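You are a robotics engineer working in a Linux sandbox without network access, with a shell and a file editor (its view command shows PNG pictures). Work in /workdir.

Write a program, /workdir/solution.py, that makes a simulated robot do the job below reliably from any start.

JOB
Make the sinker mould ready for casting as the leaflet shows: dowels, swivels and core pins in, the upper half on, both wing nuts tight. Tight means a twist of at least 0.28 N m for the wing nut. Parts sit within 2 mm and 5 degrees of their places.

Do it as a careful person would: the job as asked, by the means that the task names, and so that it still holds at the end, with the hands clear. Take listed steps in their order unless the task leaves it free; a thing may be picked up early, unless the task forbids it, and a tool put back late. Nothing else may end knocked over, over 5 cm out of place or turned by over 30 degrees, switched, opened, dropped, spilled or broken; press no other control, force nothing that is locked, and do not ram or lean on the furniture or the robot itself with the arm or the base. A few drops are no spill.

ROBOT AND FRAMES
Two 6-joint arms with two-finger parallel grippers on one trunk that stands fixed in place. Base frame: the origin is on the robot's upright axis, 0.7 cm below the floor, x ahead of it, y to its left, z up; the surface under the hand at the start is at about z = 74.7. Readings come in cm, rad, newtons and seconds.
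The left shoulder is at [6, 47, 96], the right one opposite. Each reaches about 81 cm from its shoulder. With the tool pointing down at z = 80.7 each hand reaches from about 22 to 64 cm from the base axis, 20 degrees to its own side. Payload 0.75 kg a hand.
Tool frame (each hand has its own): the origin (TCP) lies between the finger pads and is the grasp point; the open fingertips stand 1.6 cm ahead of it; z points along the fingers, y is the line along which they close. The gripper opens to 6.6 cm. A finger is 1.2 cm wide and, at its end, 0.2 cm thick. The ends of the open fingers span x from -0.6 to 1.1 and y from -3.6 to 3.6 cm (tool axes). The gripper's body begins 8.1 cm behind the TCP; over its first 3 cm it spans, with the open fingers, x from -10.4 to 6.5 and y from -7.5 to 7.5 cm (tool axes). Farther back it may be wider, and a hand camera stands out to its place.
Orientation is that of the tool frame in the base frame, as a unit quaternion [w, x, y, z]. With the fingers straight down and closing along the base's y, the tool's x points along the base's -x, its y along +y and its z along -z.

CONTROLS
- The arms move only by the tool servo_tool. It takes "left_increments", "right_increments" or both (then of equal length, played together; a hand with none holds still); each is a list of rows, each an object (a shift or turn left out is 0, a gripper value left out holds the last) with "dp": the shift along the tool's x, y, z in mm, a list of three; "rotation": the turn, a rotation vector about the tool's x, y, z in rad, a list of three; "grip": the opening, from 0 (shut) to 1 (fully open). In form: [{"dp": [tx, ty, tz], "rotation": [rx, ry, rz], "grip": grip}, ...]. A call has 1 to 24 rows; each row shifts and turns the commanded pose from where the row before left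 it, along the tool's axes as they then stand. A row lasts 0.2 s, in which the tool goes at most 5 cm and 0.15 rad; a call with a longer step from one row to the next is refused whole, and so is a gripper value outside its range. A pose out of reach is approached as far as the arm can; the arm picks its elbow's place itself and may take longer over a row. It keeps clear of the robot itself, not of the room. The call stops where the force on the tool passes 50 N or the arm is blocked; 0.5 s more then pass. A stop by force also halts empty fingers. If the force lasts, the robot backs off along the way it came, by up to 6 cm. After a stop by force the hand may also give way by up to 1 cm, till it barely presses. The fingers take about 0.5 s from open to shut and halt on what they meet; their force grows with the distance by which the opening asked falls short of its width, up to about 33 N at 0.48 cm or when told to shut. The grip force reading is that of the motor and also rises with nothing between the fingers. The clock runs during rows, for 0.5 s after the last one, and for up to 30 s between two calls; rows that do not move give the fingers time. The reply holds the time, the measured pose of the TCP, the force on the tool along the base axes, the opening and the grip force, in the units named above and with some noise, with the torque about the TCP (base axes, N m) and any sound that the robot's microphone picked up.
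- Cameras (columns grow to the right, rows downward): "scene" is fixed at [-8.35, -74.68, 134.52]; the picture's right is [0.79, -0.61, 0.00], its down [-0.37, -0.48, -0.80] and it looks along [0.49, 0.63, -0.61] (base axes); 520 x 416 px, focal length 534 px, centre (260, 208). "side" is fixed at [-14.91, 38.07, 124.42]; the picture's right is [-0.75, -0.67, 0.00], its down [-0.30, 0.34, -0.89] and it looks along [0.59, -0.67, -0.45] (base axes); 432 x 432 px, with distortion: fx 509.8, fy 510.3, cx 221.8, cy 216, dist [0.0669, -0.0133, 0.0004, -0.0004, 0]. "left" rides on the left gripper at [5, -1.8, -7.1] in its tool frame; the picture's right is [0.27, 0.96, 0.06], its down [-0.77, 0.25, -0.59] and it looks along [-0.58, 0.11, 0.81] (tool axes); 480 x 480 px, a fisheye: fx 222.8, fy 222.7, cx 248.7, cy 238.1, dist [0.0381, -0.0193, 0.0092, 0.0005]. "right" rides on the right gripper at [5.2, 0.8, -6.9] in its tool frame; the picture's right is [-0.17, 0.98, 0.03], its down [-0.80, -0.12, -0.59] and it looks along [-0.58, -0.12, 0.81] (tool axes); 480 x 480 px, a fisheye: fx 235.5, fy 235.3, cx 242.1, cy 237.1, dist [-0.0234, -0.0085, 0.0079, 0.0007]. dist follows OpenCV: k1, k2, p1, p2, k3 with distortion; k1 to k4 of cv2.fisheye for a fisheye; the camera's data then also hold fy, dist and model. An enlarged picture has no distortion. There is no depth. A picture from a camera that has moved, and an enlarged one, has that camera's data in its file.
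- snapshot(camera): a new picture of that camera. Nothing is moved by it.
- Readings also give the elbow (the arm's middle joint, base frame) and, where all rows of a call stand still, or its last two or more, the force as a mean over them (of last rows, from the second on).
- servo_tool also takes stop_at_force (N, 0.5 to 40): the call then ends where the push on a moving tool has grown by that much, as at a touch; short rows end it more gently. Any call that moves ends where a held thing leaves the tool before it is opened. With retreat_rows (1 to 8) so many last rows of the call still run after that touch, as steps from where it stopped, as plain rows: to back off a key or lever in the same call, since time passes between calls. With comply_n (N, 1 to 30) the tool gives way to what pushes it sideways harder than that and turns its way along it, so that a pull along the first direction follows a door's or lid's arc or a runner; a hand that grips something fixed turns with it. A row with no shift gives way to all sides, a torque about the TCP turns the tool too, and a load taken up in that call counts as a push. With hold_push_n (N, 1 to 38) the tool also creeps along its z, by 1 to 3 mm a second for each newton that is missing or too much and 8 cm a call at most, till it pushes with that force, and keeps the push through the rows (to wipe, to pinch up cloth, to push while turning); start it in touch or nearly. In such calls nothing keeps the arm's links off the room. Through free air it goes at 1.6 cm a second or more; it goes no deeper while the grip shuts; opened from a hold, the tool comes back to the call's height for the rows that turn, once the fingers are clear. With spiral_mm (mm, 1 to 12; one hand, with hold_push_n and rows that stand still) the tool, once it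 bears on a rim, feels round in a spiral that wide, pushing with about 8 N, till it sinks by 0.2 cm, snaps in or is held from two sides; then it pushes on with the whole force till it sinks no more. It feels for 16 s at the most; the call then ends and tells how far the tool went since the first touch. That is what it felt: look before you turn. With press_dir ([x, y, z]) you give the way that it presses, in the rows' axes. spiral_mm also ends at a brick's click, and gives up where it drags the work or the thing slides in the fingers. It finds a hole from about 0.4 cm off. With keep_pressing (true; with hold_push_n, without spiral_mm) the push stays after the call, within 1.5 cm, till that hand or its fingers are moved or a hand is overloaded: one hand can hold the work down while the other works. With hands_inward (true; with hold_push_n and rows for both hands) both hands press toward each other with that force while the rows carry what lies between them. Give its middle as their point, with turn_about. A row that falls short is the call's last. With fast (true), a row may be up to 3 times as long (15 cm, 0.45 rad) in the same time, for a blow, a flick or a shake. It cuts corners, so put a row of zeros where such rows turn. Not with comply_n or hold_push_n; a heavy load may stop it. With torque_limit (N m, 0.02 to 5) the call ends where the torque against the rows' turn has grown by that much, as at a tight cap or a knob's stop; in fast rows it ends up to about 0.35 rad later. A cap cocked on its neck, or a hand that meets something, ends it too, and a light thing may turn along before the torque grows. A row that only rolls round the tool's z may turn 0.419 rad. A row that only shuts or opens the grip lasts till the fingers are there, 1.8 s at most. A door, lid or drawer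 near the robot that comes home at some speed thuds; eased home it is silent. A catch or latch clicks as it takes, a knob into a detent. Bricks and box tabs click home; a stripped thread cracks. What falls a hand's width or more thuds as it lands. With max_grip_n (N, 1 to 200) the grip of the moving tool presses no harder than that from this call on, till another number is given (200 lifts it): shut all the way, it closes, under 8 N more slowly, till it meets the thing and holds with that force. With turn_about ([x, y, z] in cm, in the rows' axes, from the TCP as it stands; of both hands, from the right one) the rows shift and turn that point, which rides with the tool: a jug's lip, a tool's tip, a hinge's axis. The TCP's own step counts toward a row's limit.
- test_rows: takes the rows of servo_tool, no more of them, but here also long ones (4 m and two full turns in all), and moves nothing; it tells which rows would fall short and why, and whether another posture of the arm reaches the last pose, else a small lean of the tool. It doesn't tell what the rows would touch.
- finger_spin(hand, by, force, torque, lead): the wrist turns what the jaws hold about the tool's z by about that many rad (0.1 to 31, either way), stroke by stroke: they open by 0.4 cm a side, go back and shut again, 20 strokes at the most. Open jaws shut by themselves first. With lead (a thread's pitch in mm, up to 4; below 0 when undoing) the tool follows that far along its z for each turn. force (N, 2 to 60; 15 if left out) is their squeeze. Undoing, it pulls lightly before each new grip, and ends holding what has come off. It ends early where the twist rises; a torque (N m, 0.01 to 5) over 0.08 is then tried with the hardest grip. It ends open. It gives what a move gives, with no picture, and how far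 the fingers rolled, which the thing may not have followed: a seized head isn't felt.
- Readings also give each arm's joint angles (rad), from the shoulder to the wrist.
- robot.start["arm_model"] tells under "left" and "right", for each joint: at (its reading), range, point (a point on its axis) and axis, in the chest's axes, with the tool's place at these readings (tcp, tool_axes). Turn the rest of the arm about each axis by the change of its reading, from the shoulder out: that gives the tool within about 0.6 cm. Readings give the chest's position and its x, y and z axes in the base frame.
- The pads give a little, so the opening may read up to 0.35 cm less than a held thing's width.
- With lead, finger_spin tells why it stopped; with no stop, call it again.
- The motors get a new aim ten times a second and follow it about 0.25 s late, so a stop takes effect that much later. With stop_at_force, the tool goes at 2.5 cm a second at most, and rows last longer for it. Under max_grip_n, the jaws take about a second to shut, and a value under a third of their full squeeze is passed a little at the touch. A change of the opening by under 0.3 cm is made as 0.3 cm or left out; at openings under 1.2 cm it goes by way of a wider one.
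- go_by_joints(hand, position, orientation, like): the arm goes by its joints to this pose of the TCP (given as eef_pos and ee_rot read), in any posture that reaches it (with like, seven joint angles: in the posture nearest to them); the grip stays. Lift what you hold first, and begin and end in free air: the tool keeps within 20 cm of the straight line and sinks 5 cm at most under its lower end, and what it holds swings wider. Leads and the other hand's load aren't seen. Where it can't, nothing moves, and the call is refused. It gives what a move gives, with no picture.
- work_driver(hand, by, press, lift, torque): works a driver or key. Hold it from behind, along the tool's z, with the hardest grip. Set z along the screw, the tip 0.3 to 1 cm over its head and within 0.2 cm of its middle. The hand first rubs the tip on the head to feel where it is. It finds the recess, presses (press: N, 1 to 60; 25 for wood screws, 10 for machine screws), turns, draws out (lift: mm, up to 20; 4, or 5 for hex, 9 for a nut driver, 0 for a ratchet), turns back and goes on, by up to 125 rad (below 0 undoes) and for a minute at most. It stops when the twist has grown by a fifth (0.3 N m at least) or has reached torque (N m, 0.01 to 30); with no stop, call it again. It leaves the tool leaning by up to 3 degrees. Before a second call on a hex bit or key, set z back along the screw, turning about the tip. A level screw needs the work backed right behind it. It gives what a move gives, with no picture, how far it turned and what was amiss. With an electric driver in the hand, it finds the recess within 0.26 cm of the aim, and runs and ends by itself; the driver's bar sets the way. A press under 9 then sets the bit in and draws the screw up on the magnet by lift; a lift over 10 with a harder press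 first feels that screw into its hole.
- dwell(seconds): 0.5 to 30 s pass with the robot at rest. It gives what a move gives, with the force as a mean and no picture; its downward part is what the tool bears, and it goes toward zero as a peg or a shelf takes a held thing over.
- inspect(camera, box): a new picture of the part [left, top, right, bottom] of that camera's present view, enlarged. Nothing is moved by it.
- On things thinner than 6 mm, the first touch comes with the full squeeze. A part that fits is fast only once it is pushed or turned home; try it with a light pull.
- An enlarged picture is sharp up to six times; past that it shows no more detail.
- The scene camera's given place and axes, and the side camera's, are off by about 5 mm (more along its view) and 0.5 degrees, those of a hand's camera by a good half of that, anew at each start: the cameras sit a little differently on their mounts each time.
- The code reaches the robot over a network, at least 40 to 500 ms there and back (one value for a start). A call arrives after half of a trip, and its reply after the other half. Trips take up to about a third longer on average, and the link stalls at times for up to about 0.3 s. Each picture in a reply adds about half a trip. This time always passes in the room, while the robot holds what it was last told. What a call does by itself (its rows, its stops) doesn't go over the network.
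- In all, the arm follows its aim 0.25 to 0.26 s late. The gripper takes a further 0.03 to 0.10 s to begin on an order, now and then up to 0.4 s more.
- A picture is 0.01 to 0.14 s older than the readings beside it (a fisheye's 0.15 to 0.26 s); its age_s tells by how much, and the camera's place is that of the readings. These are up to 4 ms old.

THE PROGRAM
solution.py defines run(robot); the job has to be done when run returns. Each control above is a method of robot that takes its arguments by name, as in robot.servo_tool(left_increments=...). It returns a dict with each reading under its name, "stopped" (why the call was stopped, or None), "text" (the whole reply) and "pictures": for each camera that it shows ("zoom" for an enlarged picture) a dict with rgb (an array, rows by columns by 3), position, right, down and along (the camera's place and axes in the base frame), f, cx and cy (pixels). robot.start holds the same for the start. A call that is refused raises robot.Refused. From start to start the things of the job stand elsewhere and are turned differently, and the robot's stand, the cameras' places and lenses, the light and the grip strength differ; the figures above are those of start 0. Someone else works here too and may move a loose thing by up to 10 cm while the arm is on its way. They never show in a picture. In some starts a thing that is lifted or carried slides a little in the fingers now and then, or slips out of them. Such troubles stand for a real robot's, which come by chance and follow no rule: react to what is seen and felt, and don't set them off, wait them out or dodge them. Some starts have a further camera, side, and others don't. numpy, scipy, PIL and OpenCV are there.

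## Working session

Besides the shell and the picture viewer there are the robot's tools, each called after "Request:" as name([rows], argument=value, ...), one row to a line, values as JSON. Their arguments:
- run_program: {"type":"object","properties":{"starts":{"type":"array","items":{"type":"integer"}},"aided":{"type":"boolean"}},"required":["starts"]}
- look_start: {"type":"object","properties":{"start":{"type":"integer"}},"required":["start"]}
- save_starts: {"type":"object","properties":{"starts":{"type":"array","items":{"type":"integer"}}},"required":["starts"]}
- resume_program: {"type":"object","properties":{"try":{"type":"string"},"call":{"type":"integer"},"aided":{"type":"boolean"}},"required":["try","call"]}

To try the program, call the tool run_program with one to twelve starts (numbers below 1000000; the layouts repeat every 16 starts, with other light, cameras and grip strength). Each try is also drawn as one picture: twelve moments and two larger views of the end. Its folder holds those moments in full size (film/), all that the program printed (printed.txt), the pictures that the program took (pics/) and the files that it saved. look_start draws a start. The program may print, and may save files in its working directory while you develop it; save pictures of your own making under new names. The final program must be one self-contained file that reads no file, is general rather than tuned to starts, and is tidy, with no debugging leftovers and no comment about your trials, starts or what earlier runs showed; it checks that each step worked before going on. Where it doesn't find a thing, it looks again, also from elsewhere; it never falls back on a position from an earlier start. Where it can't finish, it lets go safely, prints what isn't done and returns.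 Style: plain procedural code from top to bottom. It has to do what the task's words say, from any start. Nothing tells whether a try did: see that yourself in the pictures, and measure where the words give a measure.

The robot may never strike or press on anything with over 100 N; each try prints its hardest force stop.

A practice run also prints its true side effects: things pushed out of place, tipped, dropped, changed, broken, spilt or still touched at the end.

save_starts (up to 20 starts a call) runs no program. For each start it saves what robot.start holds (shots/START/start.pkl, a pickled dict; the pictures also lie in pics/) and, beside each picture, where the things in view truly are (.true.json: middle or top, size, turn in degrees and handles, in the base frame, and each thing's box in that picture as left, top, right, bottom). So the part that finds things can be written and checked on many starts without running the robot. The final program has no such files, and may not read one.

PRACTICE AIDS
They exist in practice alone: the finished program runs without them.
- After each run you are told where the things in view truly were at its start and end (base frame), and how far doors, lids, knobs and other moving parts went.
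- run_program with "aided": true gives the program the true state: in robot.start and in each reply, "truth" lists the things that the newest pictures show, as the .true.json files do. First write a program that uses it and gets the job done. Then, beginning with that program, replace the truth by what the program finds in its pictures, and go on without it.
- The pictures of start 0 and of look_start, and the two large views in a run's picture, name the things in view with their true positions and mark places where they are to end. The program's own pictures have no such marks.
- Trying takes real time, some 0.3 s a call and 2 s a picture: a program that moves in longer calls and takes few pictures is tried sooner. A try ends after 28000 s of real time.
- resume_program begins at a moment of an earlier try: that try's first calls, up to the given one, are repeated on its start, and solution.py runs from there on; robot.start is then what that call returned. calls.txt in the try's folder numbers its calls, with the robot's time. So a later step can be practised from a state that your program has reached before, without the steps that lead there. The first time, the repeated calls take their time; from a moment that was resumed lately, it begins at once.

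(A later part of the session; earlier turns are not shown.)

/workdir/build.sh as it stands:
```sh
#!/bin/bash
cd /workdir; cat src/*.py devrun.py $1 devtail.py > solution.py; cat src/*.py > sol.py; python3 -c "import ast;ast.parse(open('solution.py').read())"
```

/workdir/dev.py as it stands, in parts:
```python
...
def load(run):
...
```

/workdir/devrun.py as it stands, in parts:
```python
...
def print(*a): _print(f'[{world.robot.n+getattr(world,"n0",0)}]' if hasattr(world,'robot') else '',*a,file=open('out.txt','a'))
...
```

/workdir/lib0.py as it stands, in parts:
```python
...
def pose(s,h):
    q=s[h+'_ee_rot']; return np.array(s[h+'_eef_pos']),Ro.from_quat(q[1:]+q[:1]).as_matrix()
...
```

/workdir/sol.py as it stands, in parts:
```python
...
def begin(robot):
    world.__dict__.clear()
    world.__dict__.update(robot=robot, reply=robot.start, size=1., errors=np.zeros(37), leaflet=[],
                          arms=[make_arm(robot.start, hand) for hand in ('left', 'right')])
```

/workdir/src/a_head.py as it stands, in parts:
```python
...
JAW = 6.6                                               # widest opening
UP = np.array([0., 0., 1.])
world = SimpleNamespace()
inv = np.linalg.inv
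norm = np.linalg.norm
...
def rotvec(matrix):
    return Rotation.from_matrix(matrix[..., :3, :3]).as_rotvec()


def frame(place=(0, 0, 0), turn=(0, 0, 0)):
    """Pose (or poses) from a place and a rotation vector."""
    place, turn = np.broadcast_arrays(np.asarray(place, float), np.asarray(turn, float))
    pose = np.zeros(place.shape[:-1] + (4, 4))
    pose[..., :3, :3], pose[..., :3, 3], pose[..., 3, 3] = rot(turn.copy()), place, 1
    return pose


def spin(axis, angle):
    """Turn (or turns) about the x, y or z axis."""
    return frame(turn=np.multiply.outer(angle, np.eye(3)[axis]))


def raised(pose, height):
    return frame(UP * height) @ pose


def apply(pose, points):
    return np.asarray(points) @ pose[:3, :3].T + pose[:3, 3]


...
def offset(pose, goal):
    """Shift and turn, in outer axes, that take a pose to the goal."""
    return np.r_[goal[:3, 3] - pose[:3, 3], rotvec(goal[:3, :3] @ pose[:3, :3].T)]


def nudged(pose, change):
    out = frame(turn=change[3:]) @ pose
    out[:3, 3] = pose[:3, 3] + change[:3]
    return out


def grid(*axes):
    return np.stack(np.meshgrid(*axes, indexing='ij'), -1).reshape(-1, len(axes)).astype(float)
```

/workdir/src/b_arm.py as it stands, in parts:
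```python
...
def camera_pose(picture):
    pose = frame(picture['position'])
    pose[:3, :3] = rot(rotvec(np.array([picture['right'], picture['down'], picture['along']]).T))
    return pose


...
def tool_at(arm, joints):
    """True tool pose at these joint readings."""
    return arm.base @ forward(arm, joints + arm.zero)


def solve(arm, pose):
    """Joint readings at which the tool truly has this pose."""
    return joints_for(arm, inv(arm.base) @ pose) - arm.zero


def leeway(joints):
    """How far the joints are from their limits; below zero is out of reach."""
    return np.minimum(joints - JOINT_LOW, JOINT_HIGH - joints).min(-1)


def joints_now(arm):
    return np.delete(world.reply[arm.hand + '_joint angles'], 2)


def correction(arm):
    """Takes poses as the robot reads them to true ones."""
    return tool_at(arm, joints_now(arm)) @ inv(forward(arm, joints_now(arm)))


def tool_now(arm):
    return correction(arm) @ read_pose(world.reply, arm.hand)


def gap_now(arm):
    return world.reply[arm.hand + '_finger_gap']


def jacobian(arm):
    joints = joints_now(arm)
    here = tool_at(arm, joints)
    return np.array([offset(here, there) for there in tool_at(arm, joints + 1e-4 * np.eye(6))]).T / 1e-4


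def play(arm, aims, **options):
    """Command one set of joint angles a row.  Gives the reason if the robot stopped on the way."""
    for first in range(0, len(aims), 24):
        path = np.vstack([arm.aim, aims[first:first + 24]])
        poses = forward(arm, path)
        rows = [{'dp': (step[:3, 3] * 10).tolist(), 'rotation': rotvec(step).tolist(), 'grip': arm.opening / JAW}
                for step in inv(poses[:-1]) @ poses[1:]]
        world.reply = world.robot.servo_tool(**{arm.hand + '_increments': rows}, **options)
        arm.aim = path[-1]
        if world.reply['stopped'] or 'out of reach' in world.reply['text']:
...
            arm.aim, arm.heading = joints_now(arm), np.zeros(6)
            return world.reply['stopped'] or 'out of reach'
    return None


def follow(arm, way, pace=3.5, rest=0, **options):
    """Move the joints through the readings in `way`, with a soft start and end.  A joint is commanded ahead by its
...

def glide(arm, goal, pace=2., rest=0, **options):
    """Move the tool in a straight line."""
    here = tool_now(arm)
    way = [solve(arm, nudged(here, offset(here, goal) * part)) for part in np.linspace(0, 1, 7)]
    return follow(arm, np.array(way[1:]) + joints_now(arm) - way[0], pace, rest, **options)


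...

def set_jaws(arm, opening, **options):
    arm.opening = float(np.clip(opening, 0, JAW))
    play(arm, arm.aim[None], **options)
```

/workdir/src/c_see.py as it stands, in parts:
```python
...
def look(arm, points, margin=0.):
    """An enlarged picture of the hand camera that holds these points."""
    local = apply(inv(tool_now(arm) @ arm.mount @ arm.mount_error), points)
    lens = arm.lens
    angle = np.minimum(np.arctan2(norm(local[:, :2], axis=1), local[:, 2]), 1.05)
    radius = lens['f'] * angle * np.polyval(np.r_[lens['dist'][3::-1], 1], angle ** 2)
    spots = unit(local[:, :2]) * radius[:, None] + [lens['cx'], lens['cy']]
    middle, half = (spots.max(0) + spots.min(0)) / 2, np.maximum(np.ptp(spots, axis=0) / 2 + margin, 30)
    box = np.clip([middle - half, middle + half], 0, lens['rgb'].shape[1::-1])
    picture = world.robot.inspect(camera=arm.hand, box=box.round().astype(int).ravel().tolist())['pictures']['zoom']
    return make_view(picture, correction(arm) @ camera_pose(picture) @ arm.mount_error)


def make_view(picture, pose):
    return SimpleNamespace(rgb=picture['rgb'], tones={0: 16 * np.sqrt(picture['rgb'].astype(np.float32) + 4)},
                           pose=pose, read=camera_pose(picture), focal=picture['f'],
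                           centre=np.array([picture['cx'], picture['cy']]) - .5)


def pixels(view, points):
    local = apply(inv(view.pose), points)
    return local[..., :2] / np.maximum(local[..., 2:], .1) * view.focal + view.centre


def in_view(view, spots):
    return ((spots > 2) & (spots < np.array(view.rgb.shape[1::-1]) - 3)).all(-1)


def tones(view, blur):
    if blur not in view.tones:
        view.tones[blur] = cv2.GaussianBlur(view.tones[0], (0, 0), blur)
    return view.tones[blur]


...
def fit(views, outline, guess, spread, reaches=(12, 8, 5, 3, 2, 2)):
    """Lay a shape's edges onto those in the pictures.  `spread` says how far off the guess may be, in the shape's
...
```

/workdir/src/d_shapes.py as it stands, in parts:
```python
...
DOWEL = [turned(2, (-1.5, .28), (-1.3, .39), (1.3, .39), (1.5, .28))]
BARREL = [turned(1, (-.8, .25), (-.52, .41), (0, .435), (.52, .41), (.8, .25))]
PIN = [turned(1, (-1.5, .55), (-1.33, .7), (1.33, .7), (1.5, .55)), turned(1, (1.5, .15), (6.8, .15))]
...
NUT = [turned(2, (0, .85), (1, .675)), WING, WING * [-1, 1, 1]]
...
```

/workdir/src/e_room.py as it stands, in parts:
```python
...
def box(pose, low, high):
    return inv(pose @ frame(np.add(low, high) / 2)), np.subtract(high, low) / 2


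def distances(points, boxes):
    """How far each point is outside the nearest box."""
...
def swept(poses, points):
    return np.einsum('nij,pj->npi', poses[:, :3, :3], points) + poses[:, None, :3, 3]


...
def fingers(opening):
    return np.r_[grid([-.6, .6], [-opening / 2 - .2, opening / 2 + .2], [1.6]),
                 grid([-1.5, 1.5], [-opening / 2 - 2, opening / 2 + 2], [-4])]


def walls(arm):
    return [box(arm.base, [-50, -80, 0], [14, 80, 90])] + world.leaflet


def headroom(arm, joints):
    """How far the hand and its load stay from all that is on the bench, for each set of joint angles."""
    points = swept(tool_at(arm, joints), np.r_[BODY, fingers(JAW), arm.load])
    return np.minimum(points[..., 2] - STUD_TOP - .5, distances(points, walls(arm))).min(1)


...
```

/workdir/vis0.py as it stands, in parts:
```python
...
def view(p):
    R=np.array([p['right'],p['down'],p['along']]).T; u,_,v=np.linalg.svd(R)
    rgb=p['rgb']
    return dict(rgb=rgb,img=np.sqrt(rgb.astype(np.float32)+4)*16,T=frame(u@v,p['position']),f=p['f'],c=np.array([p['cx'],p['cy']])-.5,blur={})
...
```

```bash
cd /workdir
python3 - <<'E'
p='/workdir/src/b_arm.py'; s=open(p).read()
a=s.index('def jacobian'); b=s.index('def play')
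s=s[:a]+'''def bearing(arm):
    """The upward force on the tool."""
    return world.reply[arm.hand + '_wrist_force'][2]


def jacobian(arm, focus):
    joints = joints_now(arm)
    here = tool_at(arm, joints) @ focus
    return np.array([offset(here, there) for there in tool_at(arm, joints + 1e-4 * np.eye(6)) @ focus]).T / 1e-4


'''+s[b:]
a=s.index('def glide'); b=s.index('def set_jaws')
s=s[:a]+'''def glide(arm, goal, pace=1.5, rest=0, **options):
    """Move the tool in a straight line, as far as the joints go."""
    here = tool_now(arm)
    way = np.array([solve(arm, nudged(here, offset(here, goal) * part)) for part in np.linspace(0, 1, 7)])
    return follow(arm, np.clip(way[1:] + joints_now(arm) - way[0], JOINT_LOW - .07, JOINT_HIGH + .05), pace, rest, **options)


def nudge(arm, error, allowed, focus):
    """Work off a small error of the pose with the wrist, and with no more of the sticky big joints than needed."""
    slope, wanted, weights = jacobian(arm, focus) / allowed[:, None], error / allowed, np.array([8, 8, 1, 1, 1, 1])
    for free in sorted(grid(*[[0, 1]] * 3, *[[1]] * 3), key=sum):
        change = np.linalg.lstsq(slope * free * weights[:, None], wanted * weights, rcond=1e-9)[0]
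        if abs(wanted - slope @ change).max() < .9:
            break
    follow(arm, np.maximum(joints_now(arm) + .7 * change, JOINT_LOW - .1))


def settle(arm, goal, across, height, tilt=.02, yaw=.02, focus=np.eye(4), tries=14):
    """Correct the pose of `focus`, a frame that rides with the tool, until it is this near the goal.  A tool that
    bears on something goes no lower."""
    allowed = np.array([across, across, height, tilt, tilt, yaw])
    for attempt in range(tries):
        error = offset(tool_now(arm) @ focus, goal)
        if bearing(arm) > 7:
            error[2] = max(error[2], .08 * (bearing(arm) - 7))
        print('   settle', error[:3], np.degrees(error[3:]).round(1), bearing(arm))  #DEV
        if max(norm(error[:2]) / across, *abs(error / allowed)) < 1 + .05 * attempt:
            return True
        nudge(arm, error, allowed, focus)
    return False


def press(arm, force, focus=np.eye(4)):
    """Press straight down for a moment.  Gives the pose of `focus` while the push is on."""
    before, start = arm.aim, joints_now(arm)
    give = -jacobian(arm, focus)[2] / 100 * force / STIFFNESS
    stopped = play(arm, before + give * np.r_[np.linspace(0, 1, 2 + int(force / 4))[1:], 1][:, None])
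    pressed = tool_now(arm) @ focus
    print('   press', pressed[:3, 3], world.reply[arm.hand + '_wrist_force'])  #DEV
    if not stopped:
        play(arm, np.linspace(arm.aim, before + joints_now(arm) - start, 3)[1:])
    return pressed


'''+s[b:]
s=s.replace("JOINT_LOW =","STIFFNESS = np.array([250, 280, 250, 130, 130, 30])     # N m per rad\nJOINT_LOW =")
open(p,'w').write(s)

p='/workdir/src/c_see.py'; s=open(p).read()
s=s.replace("""    return make_view(picture, correction(arm) @ camera_pose(picture) @ arm.mount_error)
""","""    view = make_view(picture, correction(arm) @ camera_pose(picture) @ arm.mount_error)
    for side in (-1, 1):
        cover(view, apply(tool_now(arm), finger(gap_now(arm), side, [-.04, 4.5])))
        cover(view, apply(tool_now(arm), finger(gap_now(arm), side, [4.5, 6.5])))
    return view
""")
s=s.replace("centre=np.array([picture['cx'], picture['cy']]) - .5)","centre=np.array([picture['cx'], picture['cy']]) - .5,\n                           free=np.pad(np.ones(np.subtract(picture['rgb'].shape[:2], 6), np.uint8), 3))")
a=s.index('def in_view'); b=s.index('def tones')
s=s[:a]+'''def cover(view, solid):
    """Leave out of a picture what this convex body hides."""
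    hull = cv2.convexHull(np.clip(pixels(view, solid), -2e4, 2e4).round().astype(np.int32))
    cv2.fillConvexPoly(view.free, hull, 0)
    cv2.polylines(view.free, [hull], True, 0, 3 + int(view.focal / 100))


def in_view(view, spots):
    spots = np.clip(spots + .5, 0, np.subtract(view.free.shape[::-1], 1)).astype(int)
    return view.free[spots[..., 1], spots[..., 0]] > 0


'''+s[b:]
open(p,'w').write(s)

p='/workdir/src/e_room.py'; s=open(p).read()
a=s.index('BODY ='); b=s.index('def walls')
s=s[:a]+'''def finger(opening, side, depths, across=2):
    """Points on a finger, in tool axes, at these distances from its tip; it tapers toward the tip."""
    depth, wide, thick = grid(depths, np.linspace(0, 1, 2 * across - 1), np.linspace(0, 1, across)).T
    return np.c_[-.17 - .46 * depth + wide * (1.04 + .66 * depth),
                 side * (opening / 2 + thick * np.minimum(.15 + .47 * depth, 3)), TIP - depth]


BODY = np.r_[grid([-10.4, -4.5, 2.5], np.linspace(-7.5, 7.5, 9), [-7.7]), grid([4.5, 6.5], np.linspace(-3, 3, 5), [-7.8]),
             grid([-10.4, 6.5], [-7.5, 7.5], [-11.1]), grid([-4, 4], [-4, 4], [-16, -23])]


def hand(opening, depths=(0, 3, 6), across=2):
    return np.r_[BODY, finger(opening, 1, depths, across), finger(opening, -1, depths, across)]


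'''+s[b:]
s=s.replace("np.r_[BODY, fingers(JAW), arm.load]","np.r_[hand(JAW), arm.load]")
open(p,'w').write(s)
p='/workdir/src/a_head.py'; s=open(p).read()
s=s.replace("JAW = 6.6                                               # widest opening","JAW, TIP = 6.6, 1.6                                     # widest opening; the fingertips' place along the tool")
open(p,'w').write(s)
E
cat > src/g_kinds.py <<'E'
# ---------------------------------------------------------------- the parts, their seats and the ways to hold them

def grips(axes, low, high, tilts, places=(0,)):
    """Tool poses from above in these axes, closing along y and leaning about it.  The fingertips reach down to `low`,
    and the part of the pads under `high` is centred on each of the places along x."""
    pad, poses = finger(0, 0, np.linspace(0, 2, 21), 6), []
    for tilt, place in grid(np.radians(tilts), places):
        points = apply(spin(1, np.pi + tilt), pad)
        lift = low - points[:, 2].min()
        middle = points[points[:, 2] + lift < high, 0].mean()
        poses.append((axes @ frame([place - middle, 0, lift]) @ spin(1, np.pi + tilt), tilt ** 2))
    return poses


def make_kind(name, outline, solids, width, holds, turns, rests, seats, drop=0.):
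    """`turns` map the part onto itself, `rests` are the ways it lies on a level top, and it is let go `drop` above its seat."""
    def sized(pose):
        return frame(pose[:3, 3] * world.size, rotvec(pose))
    return SimpleNamespace(name=name, outline=outline, solids=[solid * world.size for solid in solids],
                           width=width * world.size, grips=np.array([pose for pose, _ in holds]),
                           costs=np.array([cost for _, cost in holds]), turns=turns, drop=drop,
                           rests=[sized(rest) for rest in rests], seats=[sized(frame(seat)) for seat in seats])


def make_kinds():
    same, across, size = np.eye(4), spin(2, np.pi / 2), world.size
    tilts, halves, steps = np.arange(-48, 49, 6), np.array([0, np.pi]), np.radians(np.arange(0, 360, 15))
    world.dowel = make_kind(
        'dowel', dowel_outline, DOWEL, .78,
        grips(same, .3 * size, 1.3 * size, tilts) + grips(spin(1, -np.pi / 2), -.3, .1, tilts, [.8]),
        np.r_[spin(2, steps), spin(0, np.pi) @ spin(2, steps)], [frame(UP * 1.5), raised(spin(1, np.pi / 2), .39)],
        [[-7.3, 1.9, 0], [7.3, 1.9, 0]], .3)
    world.swivel = make_kind(
        'swivel', swivel_outline, BARREL + [grid([-.63, .63], [-2.2, 2.2], [-.1, .1])], .87,
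        grips(across, -.33 * size, .1, tilts), np.r_[spin(2, halves), spin(1, np.pi) @ spin(2, halves)],
        [frame(UP * .435)], [[x, -1.91, 0] for x in (0, -5.8, 5.8)], .38 * size)
    world.pin = make_kind(
        'core pin', pin_outline, PIN, 1.4,
        grips(across, -.5 * size, .1, tilts) + grips(inv(across), -.5 * size, .1, tilts), spin(1, halves),
        [frame(UP * .7)], [[x, -4.39, 0] for x in (-2.9, 2.9)], .05)
    world.lid = make_kind(
        'upper half', lid_outline, [grid([-9.8, 9.8], [-2.8, 2.8], [0, LID])], 5.6,
        grips(same, .45, LID, tilts) + grips(spin(2, np.pi), .45, LID, tilts), same[None], [same], [[0, 0, 0]])
    world.nut = make_kind(
        'wing nut', nut_outline, NUT, 1.65, grips(same, .15, .6, tilts), spin(2, halves), [same],
        [[x, 0, STUD_TOP] for x in (-8.5, 8.5)])
    world.kinds = [world.dowel, world.swivel, world.pin, world.lid, world.nut]


def obstacles(arm, but=None):
    """Boxes round the bench, the lower half and all parts but one."""
    fixed = [([-99, -99, -9], [99, 99, BENCH]), ([-11.6, -5.8, -9], [11.6, 3.2, PLATE]), ([-9.8, -2.8, -9], [9.8, 2.8, 0])]
    for end in (-1, 1):
        fixed += [([2.9 * end - .49, -5.4, -9], [2.9 * end + .49, -3.8, -.74]),
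                  ([8.5 * end - .38, -.38, -9], [8.5 * end + .38, .38, STUD_TOP])]
    return (walls(arm) + [box(np.eye(4), *np.multiply(ends, world.size)) for ends in fixed]
            + [box(part.pose, solid.min(0), solid.max(0)) for part in world.parts if part is not but
               for solid in part.kind.solids])


def effort(arm, poses, opening, but):
    """How awkward each tool pose is for the arm; infinite where it is out of reach or the hand does not fit."""
    joints, above = solve(arm, poses), solve(arm, raised(poses, 4))
    good = (leeway(joints) > 0) & (leeway(above) > 0) & (poses[:, 2, 2] < -.4) & (abs(poses[:, 2, 1]) < .12)
    points, boxes = swept(poses[good], hand(opening, (0, .5, 1, 1.5, 2.1, 2.8, 3.6, 4.5, 6), 3)), obstacles(arm, but)
    beside = distances(points + .7 * UP, boxes).min(1)
    costs = np.full(len(poses), np.inf)
    costs[good] = (4 * np.maximum(1 - above[good, 2], 0) ** 2 + 2 * np.maximum(.6 - beside, 0) ** 2
                   + .1 * np.maximum(abs(joints[good, 5]) - 2, 0) + .1 * np.maximum(1 - points[:, :len(BODY), 2].min(1), 0)
                   + np.where(distances(points, boxes).min(1) > -.03, 0, np.inf))
    return costs


def stations(arm, part, poses, holds, slack):
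    """For each hold, the effort and the tool pose of the easiest way to have the part at one of these poses."""
    tools = (np.array(poses)[:, None] @ part.kind.turns).reshape(-1, 1, 4, 4) @ holds
    costs = effort(arm, tools.reshape(-1, 4, 4), min(JAW, part.kind.width + slack), part).reshape(tools.shape[:2])
    return costs.min(0), tools[costs.argmin(0), np.arange(len(holds))]


def release_poses(kind, seat):
    yaws = np.radians(np.arange(0, 180, 15)) if kind is world.nut else np.zeros(1)
    return raised(seat, kind.drop) @ spin(2, yaws)


E
cat > t8.py <<'E'
from dv import *
import json,time
M={0:(45.6,-12.7),2:(50.8,1.2),3:(56.4,2.4),5:(50,3.7),11:(41.2,19),13:(42,1),1:(44,5),4:(52,-4),6:(54,-10),7:(48,-23),8:(53,-1),9:(40,10),10:(51,1),12:(54,-3),14:(52,-1),15:(44,6)}
def setup(i,dyaw=0,dx=0):
    st=pickle.load(open(f'shots/{i}/start.pkl','rb')); begin(SimpleNamespace(start=st)); seen={}
    for f in glob.glob(f'shots/{i}/pics/*.true.json'):
        for t in json.load(open(f))['things']: seen[t['name'],tuple(t['centre'])]=t
    T=list(seen.values()); world.size=[t['size'][0]/19.6 for t in T if 'half' in t['name']][0]; z=min(t['foot_top_z'][0] for t in T)
    W=inv(frame([M[i][0]+dx,M[i][1],z-BENCH*world.size],[0,0,-np.pi/2+dyaw]))
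    for a in world.arms: a.base=W
    make_kinds(); world.parts=[]
    for t in T:
        P=W@frame([*t['centre'][:2],t['foot_top_z'][0]],UP*np.radians(t['yaw']))
        k={'upper mould half':world.lid,'black dowel pin':world.dowel,'brass swivel':world.swivel,'red core pin':world.pin,'wing nut':world.nut}.get(t['name'])
        if k: world.parts.append(SimpleNamespace(kind=k,pose=P@k.rests[0]@frame([0,-2.65*world.size*(k is world.pin),0])))
        if t['name']=='leaflet': world.leaflet=[box(P@frame([0,-9.65,0])@spin(0,1.1),[-21,0,-15],[21,29.7,0])]
if __name__=='__main__':
  for i in range(16):
    setup(i); t=time.time(); out=[]
    for k in world.kinds:
        ps=[p for p in world.parts if p.kind is k]; ps.sort(key=lambda p:p.pose[0,3])
        for p,seat in zip(ps,sorted(k.seats,key=lambda s:s[0,3])):
            r=[]
            for a in world.arms:
                c1,_=stations(a,p,[p.pose],k.grips,.9); c2,T2=stations(a,p,release_poses(k,seat),k.grips,.5); c=c1+c2+k.costs; g=c.argmin(); r.append((c[g],a.hand[0],np.degrees(np.arccos(-T2[g,2,2])),c1.min(),c2.min()))
            b=min(r); out.append('%s%s%.1f/%d'%(k.name[0],b[1].upper(),b[0],round(b[2])) if b[0]<99 else '%s(%.1f,%.1f)'%(k.name[0],min(x[3] for x in r),min(x[4] for x in r))); p.pose=seat
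    print(i,' '.join(out),round(time.time()-t,1))
E
cp t8.py tplan.py; ./build.sh x2.py; python3 tplan.py
```

```text
0 dR0.1/12 dR0.0/0 sR0.1/12 sR0.0/0 sR0.0/12 cR0.0/0 cR0.0/0 uR0.8/24 wR0.0/12 wR0.0/0 4.3
1 dL0.0/0 dR0.1/12 sL0.0/6 sL0.8/12 sL0.1/18 cR1.0/42 cR0.1/18 uL0.0/6 wL0.1/18 wR0.0/12 4.0
2 dL0.9/54 dR0.1/18 sL0.0/12 sL0.3/24 sR0.1/18 c(0.0,0.0) cR0.1/18 uL0.4/30 w(inf,0.0) wR0.2/18 2.6
3 dL0.2/24 dR0.5/30 sL0.2/24 sL0.7/30 s(0.0,0.0) c(0.0,0.0) c(inf,0.0) u(0.0,0.3) wL0.1/18 wR0.8/18 1.6
4 dL0.3/24 dR0.0/12 s(inf,0.0) sR0.2/24 sR0.0/6 cR0.2/24 cR0.1/6 uL1.1/48 wL0.2/18 wR0.4/18 3.0
5 dL0.0/12 dR0.2/24 sL0.0/12 s(inf,0.0) sR0.3/18 c(0.0,0.0) cR0.3/24 uL0.2/24 w(inf,0.0) wR0.1/18 3.0
6 dR0.5/30 dR0.0/6 sR0.2/24 s(inf,0.0) sR0.0/6 cR0.1/12 cR0.0/0 u(0.0,0.0) wL0.4/36 wR0.0/0 2.4
7 dR0.0/0 dR0.0/0 sR0.0/6 sR0.0/0 sR0.0/6 cR0.1/0 cR0.0/0 uR0.5/36 wR0.2/6 wR0.3/24 4.0
8 dL0.2/24 dR0.1/18 sL0.2/24 s(inf,0.0) sR0.1/18 cR0.6/30 cR0.1/18 u(0.0,0.0) wR0.8/42 wR0.1/12 2.6
9 dL0.0/0 dL0.1/18 sL0.1/18 sL0.6/42 sR0.2/24 cL0.0/6 cR0.5/30 uL0.0/0 wL0.0/0 wR0.0/12 4.7
10 dL0.1/18 dR0.1/18 s(inf,0.0) sL0.3/30 sR0.1/18 cL0.1/12 cR0.1/18 uL0.4/30 wL0.0/12 wR0.1/12 2.9
11 dL0.0/0 dL0.0/0 sL0.1/6 sL0.0/0 s(0.0,0.0) c(0.0,0.0) c(0.0,0.0) uL0.0/6 wL0.0/0 w(inf,0.0) 4.9
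12 dL0.3/24 dR0.1/18 s(inf,0.0) s(inf,0.0) sR0.1/18 cR0.4/30 cR0.1/12 u(0.0,0.0) wL0.2/24 w(inf,0.0) 2.9
13 dL0.0/0 dR0.0/6 sR0.6/36 sR0.1/12 sR0.0/0 cL0.0/0 cR0.0/0 uR0.4/6 w(inf,0.0) wR0.0/0 4.9
14 dR0.6/54 dR0.1/18 sL0.1/18 sR0.5/24 sR0.1/12 c(inf,0.0) cR0.1/12 uL0.7/42 wL0.1/12 wR0.0/12 2.6
15 dL0.0/0 dR0.1/18 sL0.0/6 s(inf,0.0) sR0.1/12 cL0.4/24 cR0.1/18 uL0.0/6 wL0.1/12 w(inf,0.0) 4.3
```

```bash
cd /workdir && cat > t8.py <<'E'
from tplan import *
for i in range(16):
    setup(i)
    for p in world.parts:
        k=p.kind; c=min(stations(a,p,[p.pose],k.grips,.9)[0].min() for a in world.arms)
        a=min(world.arms,key=lambda a:norm((apply(a.base,a.shoulder)-p.pose[:3,3])[:2])); e=apply(inv(p.pose)@a.base,a.shoulder)
        if c>.6 or norm(e[:2])>60:
            near=min((distances(apply(p.pose,np.zeros((1,3))),[b])[0].round(1),j) for j,b in enumerate(obstacles(a,p)) if b[1][0]<80)
            print(i,k.name,round(c,2),'at',p.pose[:3,3].round(1),'r',norm(e[:2]).round(1),'dir',round(np.degrees(np.arctan2(e[1],e[0]))),near,len(world.leaflet))
E
python3 t8.py
```

```text
1 swivel 0.74 at [-4.9  8.8 -2.3] r 59.7 dir 173 (np.float64(5.1), 1) 1
2 dowel 0.0 at [-2.1  9.9 -1.3] r 70.0 dir 93 (np.float64(6.6), 3) 1
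3 dowel 0.0 at [10.6 -2.2 -0.6] r 61.9 dir -1 (np.float64(1.0), 3) 0
3 swivel 0.02 at [-14.    3.   -2.3] r 61.6 dir 34 (np.float64(2.6), 2) 0
3 core pin inf at [31.2 10.6 -2. ] r 63.7 dir 15 (np.float64(20.3), 17) 0
4 swivel inf at [ 5.1  5.3 -2.3] r 63.8 dir -128 (np.float64(2.1), 2) 0
5 swivel inf at [-3.   7.2 -2.2] r 65.1 dir 14 (np.float64(4.1), 2) 0
5 wing nut inf at [-10.1   2.2  -2.6] r 56.9 dir 13 (np.float64(-0.5), 2) 0
6 swivel inf at [12.2  4.2 -2.4] r 57.8 dir 65 (np.float64(0.9), 2) 0
7 wing nut 0.0 at [-7.5 11.3 -2.9] r 61.9 dir 128 (np.float64(7.9), 3) 1
8 swivel inf at [-5.2  8.2 -2.2] r 69.9 dir -16 (np.float64(5.1), 2) 0
9 swivel 0.0 at [ 3.7 11.2 -2.3] r 60.8 dir 53 (np.float64(6.8), 1) 1
10 swivel inf at [-7.4  5.6 -2.1] r 63.6 dir 19 (np.float64(2.6), 3) 1
11 wing nut inf at [ 7.5  4.8 -2.9] r 53.5 dir 56 (np.float64(1.5), 3) 1
12 swivel inf at [ 9.7  5.7 -2.3] r 63.7 dir 11 (np.float64(2.5), 2) 0
12 swivel 0.0 at [15.8  6.6 -2.3] r 61.5 dir -80 (np.float64(3.9), 12) 0
12 swivel inf at [ 4.   5.1 -2.3] r 66.5 dir -126 (np.float64(1.9), 2) 0
12 wing nut inf at [-5.   7.2 -2.7] r 71.2 dir -128 (np.float64(4.0), 2) 0
13 swivel 0.0 at [ 1.   8.9 -2.2] r 65.0 dir -35 (np.float64(5.8), 3) 1
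13 wing nut inf at [-6.9  4.  -2.6] r 55.9 dir -91 (np.float64(0.9), 3) 1
14 core pin inf at [-5.5  4.5 -2.2] r 66.0 dir -48 (np.float64(1.1), 2) 0
15 swivel inf at [-10.6  -5.5  -2.4] r 44.5 dir -95 (np.float64(-0.1), 3) 1
15 wing nut inf at [ 8.1  3.9 -2.8] r 61.4 dir 167 (np.float64(0.6), 3) 1
```

```bash
cd /workdir && ls && cat src/a_head.py src/b_arm.py
```

```text
G.pkl
__pycache__
build.sh
dev.py
devrun.py
devtail.py
dv.py
fits.pkl
fits2.pkl
lib0.py
mont.py
pics
plot.py
rough.pkl
runs
shots
sol.py
solution.py
src
start0
t1.py
t2.py
t3.py
t4.py
t5.py
t6.py
t7.py
t8.py
t9.py
tmp
tplan.py
vis0.py
x1.py
x2.py
"""Make the sinker mould ready for casting.

Lengths are in cm and poses are 4 x 4 matrices.  The working frame is that of the lower mould half, which is screwed
to the bench: origin in the middle of its top face, x along it, y to its back, z up.  Both arms calibrate themselves
by looking at it.  Shapes are given at their nominal size; world.size is the measured factor on all of them.
"""
from types import SimpleNamespace

import cv2
import numpy as np
from scipy.optimize import least_squares
from scipy.spatial.transform import Rotation

BENCH, PLATE, STUD_TOP, LID = -2.76, -2.2, 3.13, 1.8    # nominal heights of bench, base plate, studs and upper half
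JAW, TIP = 6.6, 1.6                                     # widest opening; the fingertips' place along the tool
UP = np.array([0., 0., 1.])

world = SimpleNamespace()
inv = np.linalg.inv
norm = np.linalg.norm


class Trouble(Exception):
    """A step did not work out."""


# ---------------------------------------------------------------- poses

def rot(vector):
    return Rotation.from_rotvec(vector).as_matrix()


def rotvec(matrix):
    return Rotation.from_matrix(matrix[..., :3, :3]).as_rotvec()


def frame(place=(0, 0, 0), turn=(0, 0, 0)):
    """Pose (or poses) from a place and a rotation vector."""
    place, turn = np.broadcast_arrays(np.asarray(place, float), np.asarray(turn, float))
    pose = np.zeros(place.shape[:-1] + (4, 4))
    pose[..., :3, :3], pose[..., :3, 3], pose[..., 3, 3] = rot(turn.copy()), place, 1
    return pose


def spin(axis, angle):
    """Turn (or turns) about the x, y or z axis."""
    return frame(turn=np.multiply.outer(angle, np.eye(3)[axis]))


def raised(pose, height):
    return frame(UP * height) @ pose


def apply(pose, points):
    return np.asarray(points) @ pose[:3, :3].T + pose[:3, 3]


def unit(vector):
    return vector / (norm(vector, axis=-1, keepdims=True) + 1e-12)


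def yaw_of(pose):
    return np.arctan2(pose[1, 0], pose[0, 0])


def offset(pose, goal):
    """Shift and turn, in outer axes, that take a pose to the goal."""
    return np.r_[goal[:3, 3] - pose[:3, 3], rotvec(goal[:3, :3] @ pose[:3, :3].T)]


def nudged(pose, change):
    out = frame(turn=change[3:]) @ pose
    out[:3, 3] = pose[:3, 3] + change[:3]
    return out


def grid(*axes):
    return np.stack(np.meshgrid(*axes, indexing='ij'), -1).reshape(-1, len(axes)).astype(float)


# ---------------------------------------------------------------- arms

SLACK = np.array([1.7, 11.5, 7, 3, 3.2, 2]) / 1000     # half the band in which friction holds each joint, rad
STIFFNESS = np.array([250, 280, 250, 130, 130, 30])     # N m per rad
JOINT_LOW = np.array([-2.9, -1.7, .52, -1.5, .35, -2.92])
JOINT_HIGH = np.array([2.9, 1.2, 2.6, 1.5, 2.12, 2.92])


def read_pose(reply, hand):
    pose = frame(reply[hand + '_eef_pos'])
    pose[:3, :3] = Rotation.from_quat(np.roll(reply[hand + '_ee_rot'], -1)).as_matrix()
    return pose


def camera_pose(picture):
    pose = frame(picture['position'])
    pose[:3, :3] = rot(rotvec(np.array([picture['right'], picture['down'], picture['along']]).T))
    return pose


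def make_arm(start, hand):
    model, lens = start['arm_model'][hand], start['pictures'][hand]
    shoulder, elbow, wrist = np.array(model['point'])[[1, 3, 5]]
    outward = np.cross(model['axis'][1], UP)
    arm = SimpleNamespace(
        hand=hand, sign=np.sign(model['axis'][0][2]), shoulder=shoulder + start['chest position'],
        links=(norm(elbow - shoulder), norm(wrist - elbow), norm(model['tcp'] - wrist)),
        crank=np.arctan2((elbow - shoulder) @ outward, (elbow - shoulder)[2]) - model['at'][1],
        lens=lens, mount=inv(read_pose(start, hand)) @ camera_pose(lens),
        zero=np.zeros(6), base=np.eye(4), mount_error=np.eye(4), sightings=[], heading=np.zeros(6), opening=JAW,
        load=np.zeros((0, 3)))
    arm.aim = joints_for(arm, read_pose(start, hand))
    return arm


def forward(arm, joints):
    """Tool pose (or poses) in the robot's base frame."""
    q = np.moveaxis(joints, -1, 0)
    upper, fore, tool = (frame(UP * length) for length in arm.links)
    return (frame(arm.shoulder) @ spin(2, arm.sign * q[0]) @ spin(1, q[1] + arm.crank) @ upper
            @ spin(1, q[2] - arm.crank) @ fore @ spin(2, arm.sign * q[3]) @ spin(1, q[4])
            @ spin(2, arm.sign * q[5]) @ tool)


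def joints_for(arm, pose):
    """Joint angles for a tool pose (or poses) in the base frame; the arm is straight where it is too short."""
    upper, fore, tool = arm.links
    wrist = pose[..., :3, 3] - tool * pose[..., :3, 2] - arm.shoulder
    swing = np.arctan2(wrist[..., 1], wrist[..., 0])
    bend = np.arccos(np.clip(((wrist ** 2).sum(-1) - upper ** 2 - fore ** 2) / (2 * upper * fore), -1, 1))
    lean = (np.arctan2(norm(wrist[..., :2], axis=-1), wrist[..., 2])
            - np.arctan2(fore * np.sin(bend), upper + fore * np.cos(bend)))
    rest = spin(1, -lean - bend) @ spin(2, -swing) @ pose
    return np.stack([arm.sign * swing, lean - arm.crank, bend + arm.crank,
                     arm.sign * np.arctan2(rest[..., 1, 2], rest[..., 0, 2]), np.arccos(np.clip(rest[..., 2, 2], -1, 1)),
                     arm.sign * np.arctan2(rest[..., 2, 1], -rest[..., 2, 0])], -1)


def tool_at(arm, joints):
    """True tool pose at these joint readings."""
    return arm.base @ forward(arm, joints + arm.zero)


def solve(arm, pose):
    """Joint readings at which the tool truly has this pose."""
    return joints_for(arm, inv(arm.base) @ pose) - arm.zero


def leeway(joints):
    """How far the joints are from their limits; below zero is out of reach."""
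    return np.minimum(joints - JOINT_LOW, JOINT_HIGH - joints).min(-1)


def joints_now(arm):
    return np.delete(world.reply[arm.hand + '_joint angles'], 2)


def correction(arm):
    """Takes poses as the robot reads them to true ones."""
    return tool_at(arm, joints_now(arm)) @ inv(forward(arm, joints_now(arm)))


def tool_now(arm):
    return correction(arm) @ read_pose(world.reply, arm.hand)


def gap_now(arm):
    return world.reply[arm.hand + '_finger_gap']


def bearing(arm):
    """The upward force on the tool."""
    return world.reply[arm.hand + '_wrist_force'][2]


def jacobian(arm, focus):
    joints = joints_now(arm)
    here = tool_at(arm, joints) @ focus
    return np.array([offset(here, there) for there in tool_at(arm, joints + 1e-4 * np.eye(6)) @ focus]).T / 1e-4


def play(arm, aims, **options):
    """Command one set of joint angles a row.  Gives the reason if the robot stopped on the way."""
    for first in range(0, len(aims), 24):
        path = np.vstack([arm.aim, aims[first:first + 24]])
        poses = forward(arm, path)
        rows = [{'dp': (step[:3, 3] * 10).tolist(), 'rotation': rotvec(step).tolist(), 'grip': arm.opening / JAW}
                for step in inv(poses[:-1]) @ poses[1:]]
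        world.reply = world.robot.servo_tool(**{arm.hand + '_increments': rows}, **options)
        arm.aim = path[-1]
        if world.reply['stopped'] or 'out of reach' in world.reply['text']:
            print('STOP', world.reply['stopped'], [l for l in world.reply['text'].split('\n') if 'reach' in l])  #DEV
            arm.aim, arm.heading = joints_now(arm), np.zeros(6)
            return world.reply['stopped'] or 'out of reach'
    return None


def follow(arm, way, pace=3.5, rest=0, **options):
    """Move the joints through the readings in `way`, with a soft start and end.  A joint is commanded ahead by its
    friction while it is to move, and to the middle of its friction band while it is to stand."""
    way = np.vstack([joints_now(arm), way])
    lead = arm.aim - way[0] - arm.heading * SLACK
    fine = np.vstack([way[0]] + [np.linspace(a, b, 9)[1:] for a, b in zip(way, way[1:])])
    poses = forward(arm, fine + lead)
    steps = inv(poses[:-1]) @ poses[1:]
    rows = np.r_[0, np.cumsum(np.maximum(norm(steps[:, :3, 3], axis=1) / pace, norm(rotvec(steps), axis=1) / .1))]
    speed = np.r_[.4, np.ones(int(rows[-1] + .2)), .4] if rows[-1] > .4 else np.ones(1)
    marks = np.cumsum(speed) / speed.sum() * rows[-1]
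    joints = np.array([np.interp(marks, rows, column) for column in fine.T]).T
    headings = np.clip(np.diff(joints, axis=0, prepend=way[:1]) / 1e-3, -1, 1)
    aims, arm.heading = joints + lead + headings * SLACK, headings[-1]
    return play(arm, np.r_[aims, aims[[-1] * rest]], **options)


def glide(arm, goal, pace=1.5, rest=0, **options):
    """Move the tool in a straight line, as far as the joints go."""
    here = tool_now(arm)
    way = np.array([solve(arm, nudged(here, offset(here, goal) * part)) for part in np.linspace(0, 1, 7)])
    return follow(arm, np.clip(way[1:] + joints_now(arm) - way[0], JOINT_LOW - .07, JOINT_HIGH + .05), pace, rest, **options)


def nudge(arm, error, allowed, focus):
    """Work off a small error of the pose with the wrist, and with no more of the sticky big joints than needed."""
    slope, wanted, weights = jacobian(arm, focus) / allowed[:, None], error / allowed, np.array([8, 8, 1, 1, 1, 1])
    for free in sorted(grid(*[[0, 1]] * 3, *[[1]] * 3), key=sum):
        change = np.linalg.lstsq(slope * free * weights[:, None], wanted * weights, rcond=1e-9)[0]
        if abs(wanted - slope @ change).max() < .9:
            break
    follow(arm, np.maximum(joints_now(arm) + .7 * change, JOINT_LOW - .1))


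def settle(arm, goal, across, height, tilt=.02, yaw=.02, focus=np.eye(4), tries=14):
    """Correct the pose of `focus`, a frame that rides with the tool, until it is this near the goal.  A tool that
    bears on something goes no lower."""
    allowed = np.array([across, across, height, tilt, tilt, yaw])
    for attempt in range(tries):
        error = offset(tool_now(arm) @ focus, goal)
        if bearing(arm) > 7:
            error[2] = max(error[2], .08 * (bearing(arm) - 7))
        print('   settle', error[:3], np.degrees(error[3:]).round(1), bearing(arm))  #DEV
        if max(norm(error[:2]) / across, *abs(error / allowed)) < 1 + .05 * attempt:
            return True
        nudge(arm, error, allowed, focus)
    return False


def press(arm, force, focus=np.eye(4)):
    """Press straight down for a moment.  Gives the pose of `focus` while the push is on."""
    before, start = arm.aim, joints_now(arm)
    give = -jacobian(arm, focus)[2] / 100 * force / STIFFNESS
    stopped = play(arm, before + give * np.r_[np.linspace(0, 1, 2 + int(force / 4))[1:], 1][:, None])
    pressed = tool_now(arm) @ focus
    print('   press', pressed[:3, 3], world.reply[arm.hand + '_wrist_force'])  #DEV
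    if not stopped:
        play(arm, np.linspace(arm.aim, before + joints_now(arm) - start, 3)[1:])
    return pressed


def set_jaws(arm, opening, **options):
    arm.opening = float(np.clip(opening, 0, JAW))
    play(arm, arm.aim[None], **options)
```

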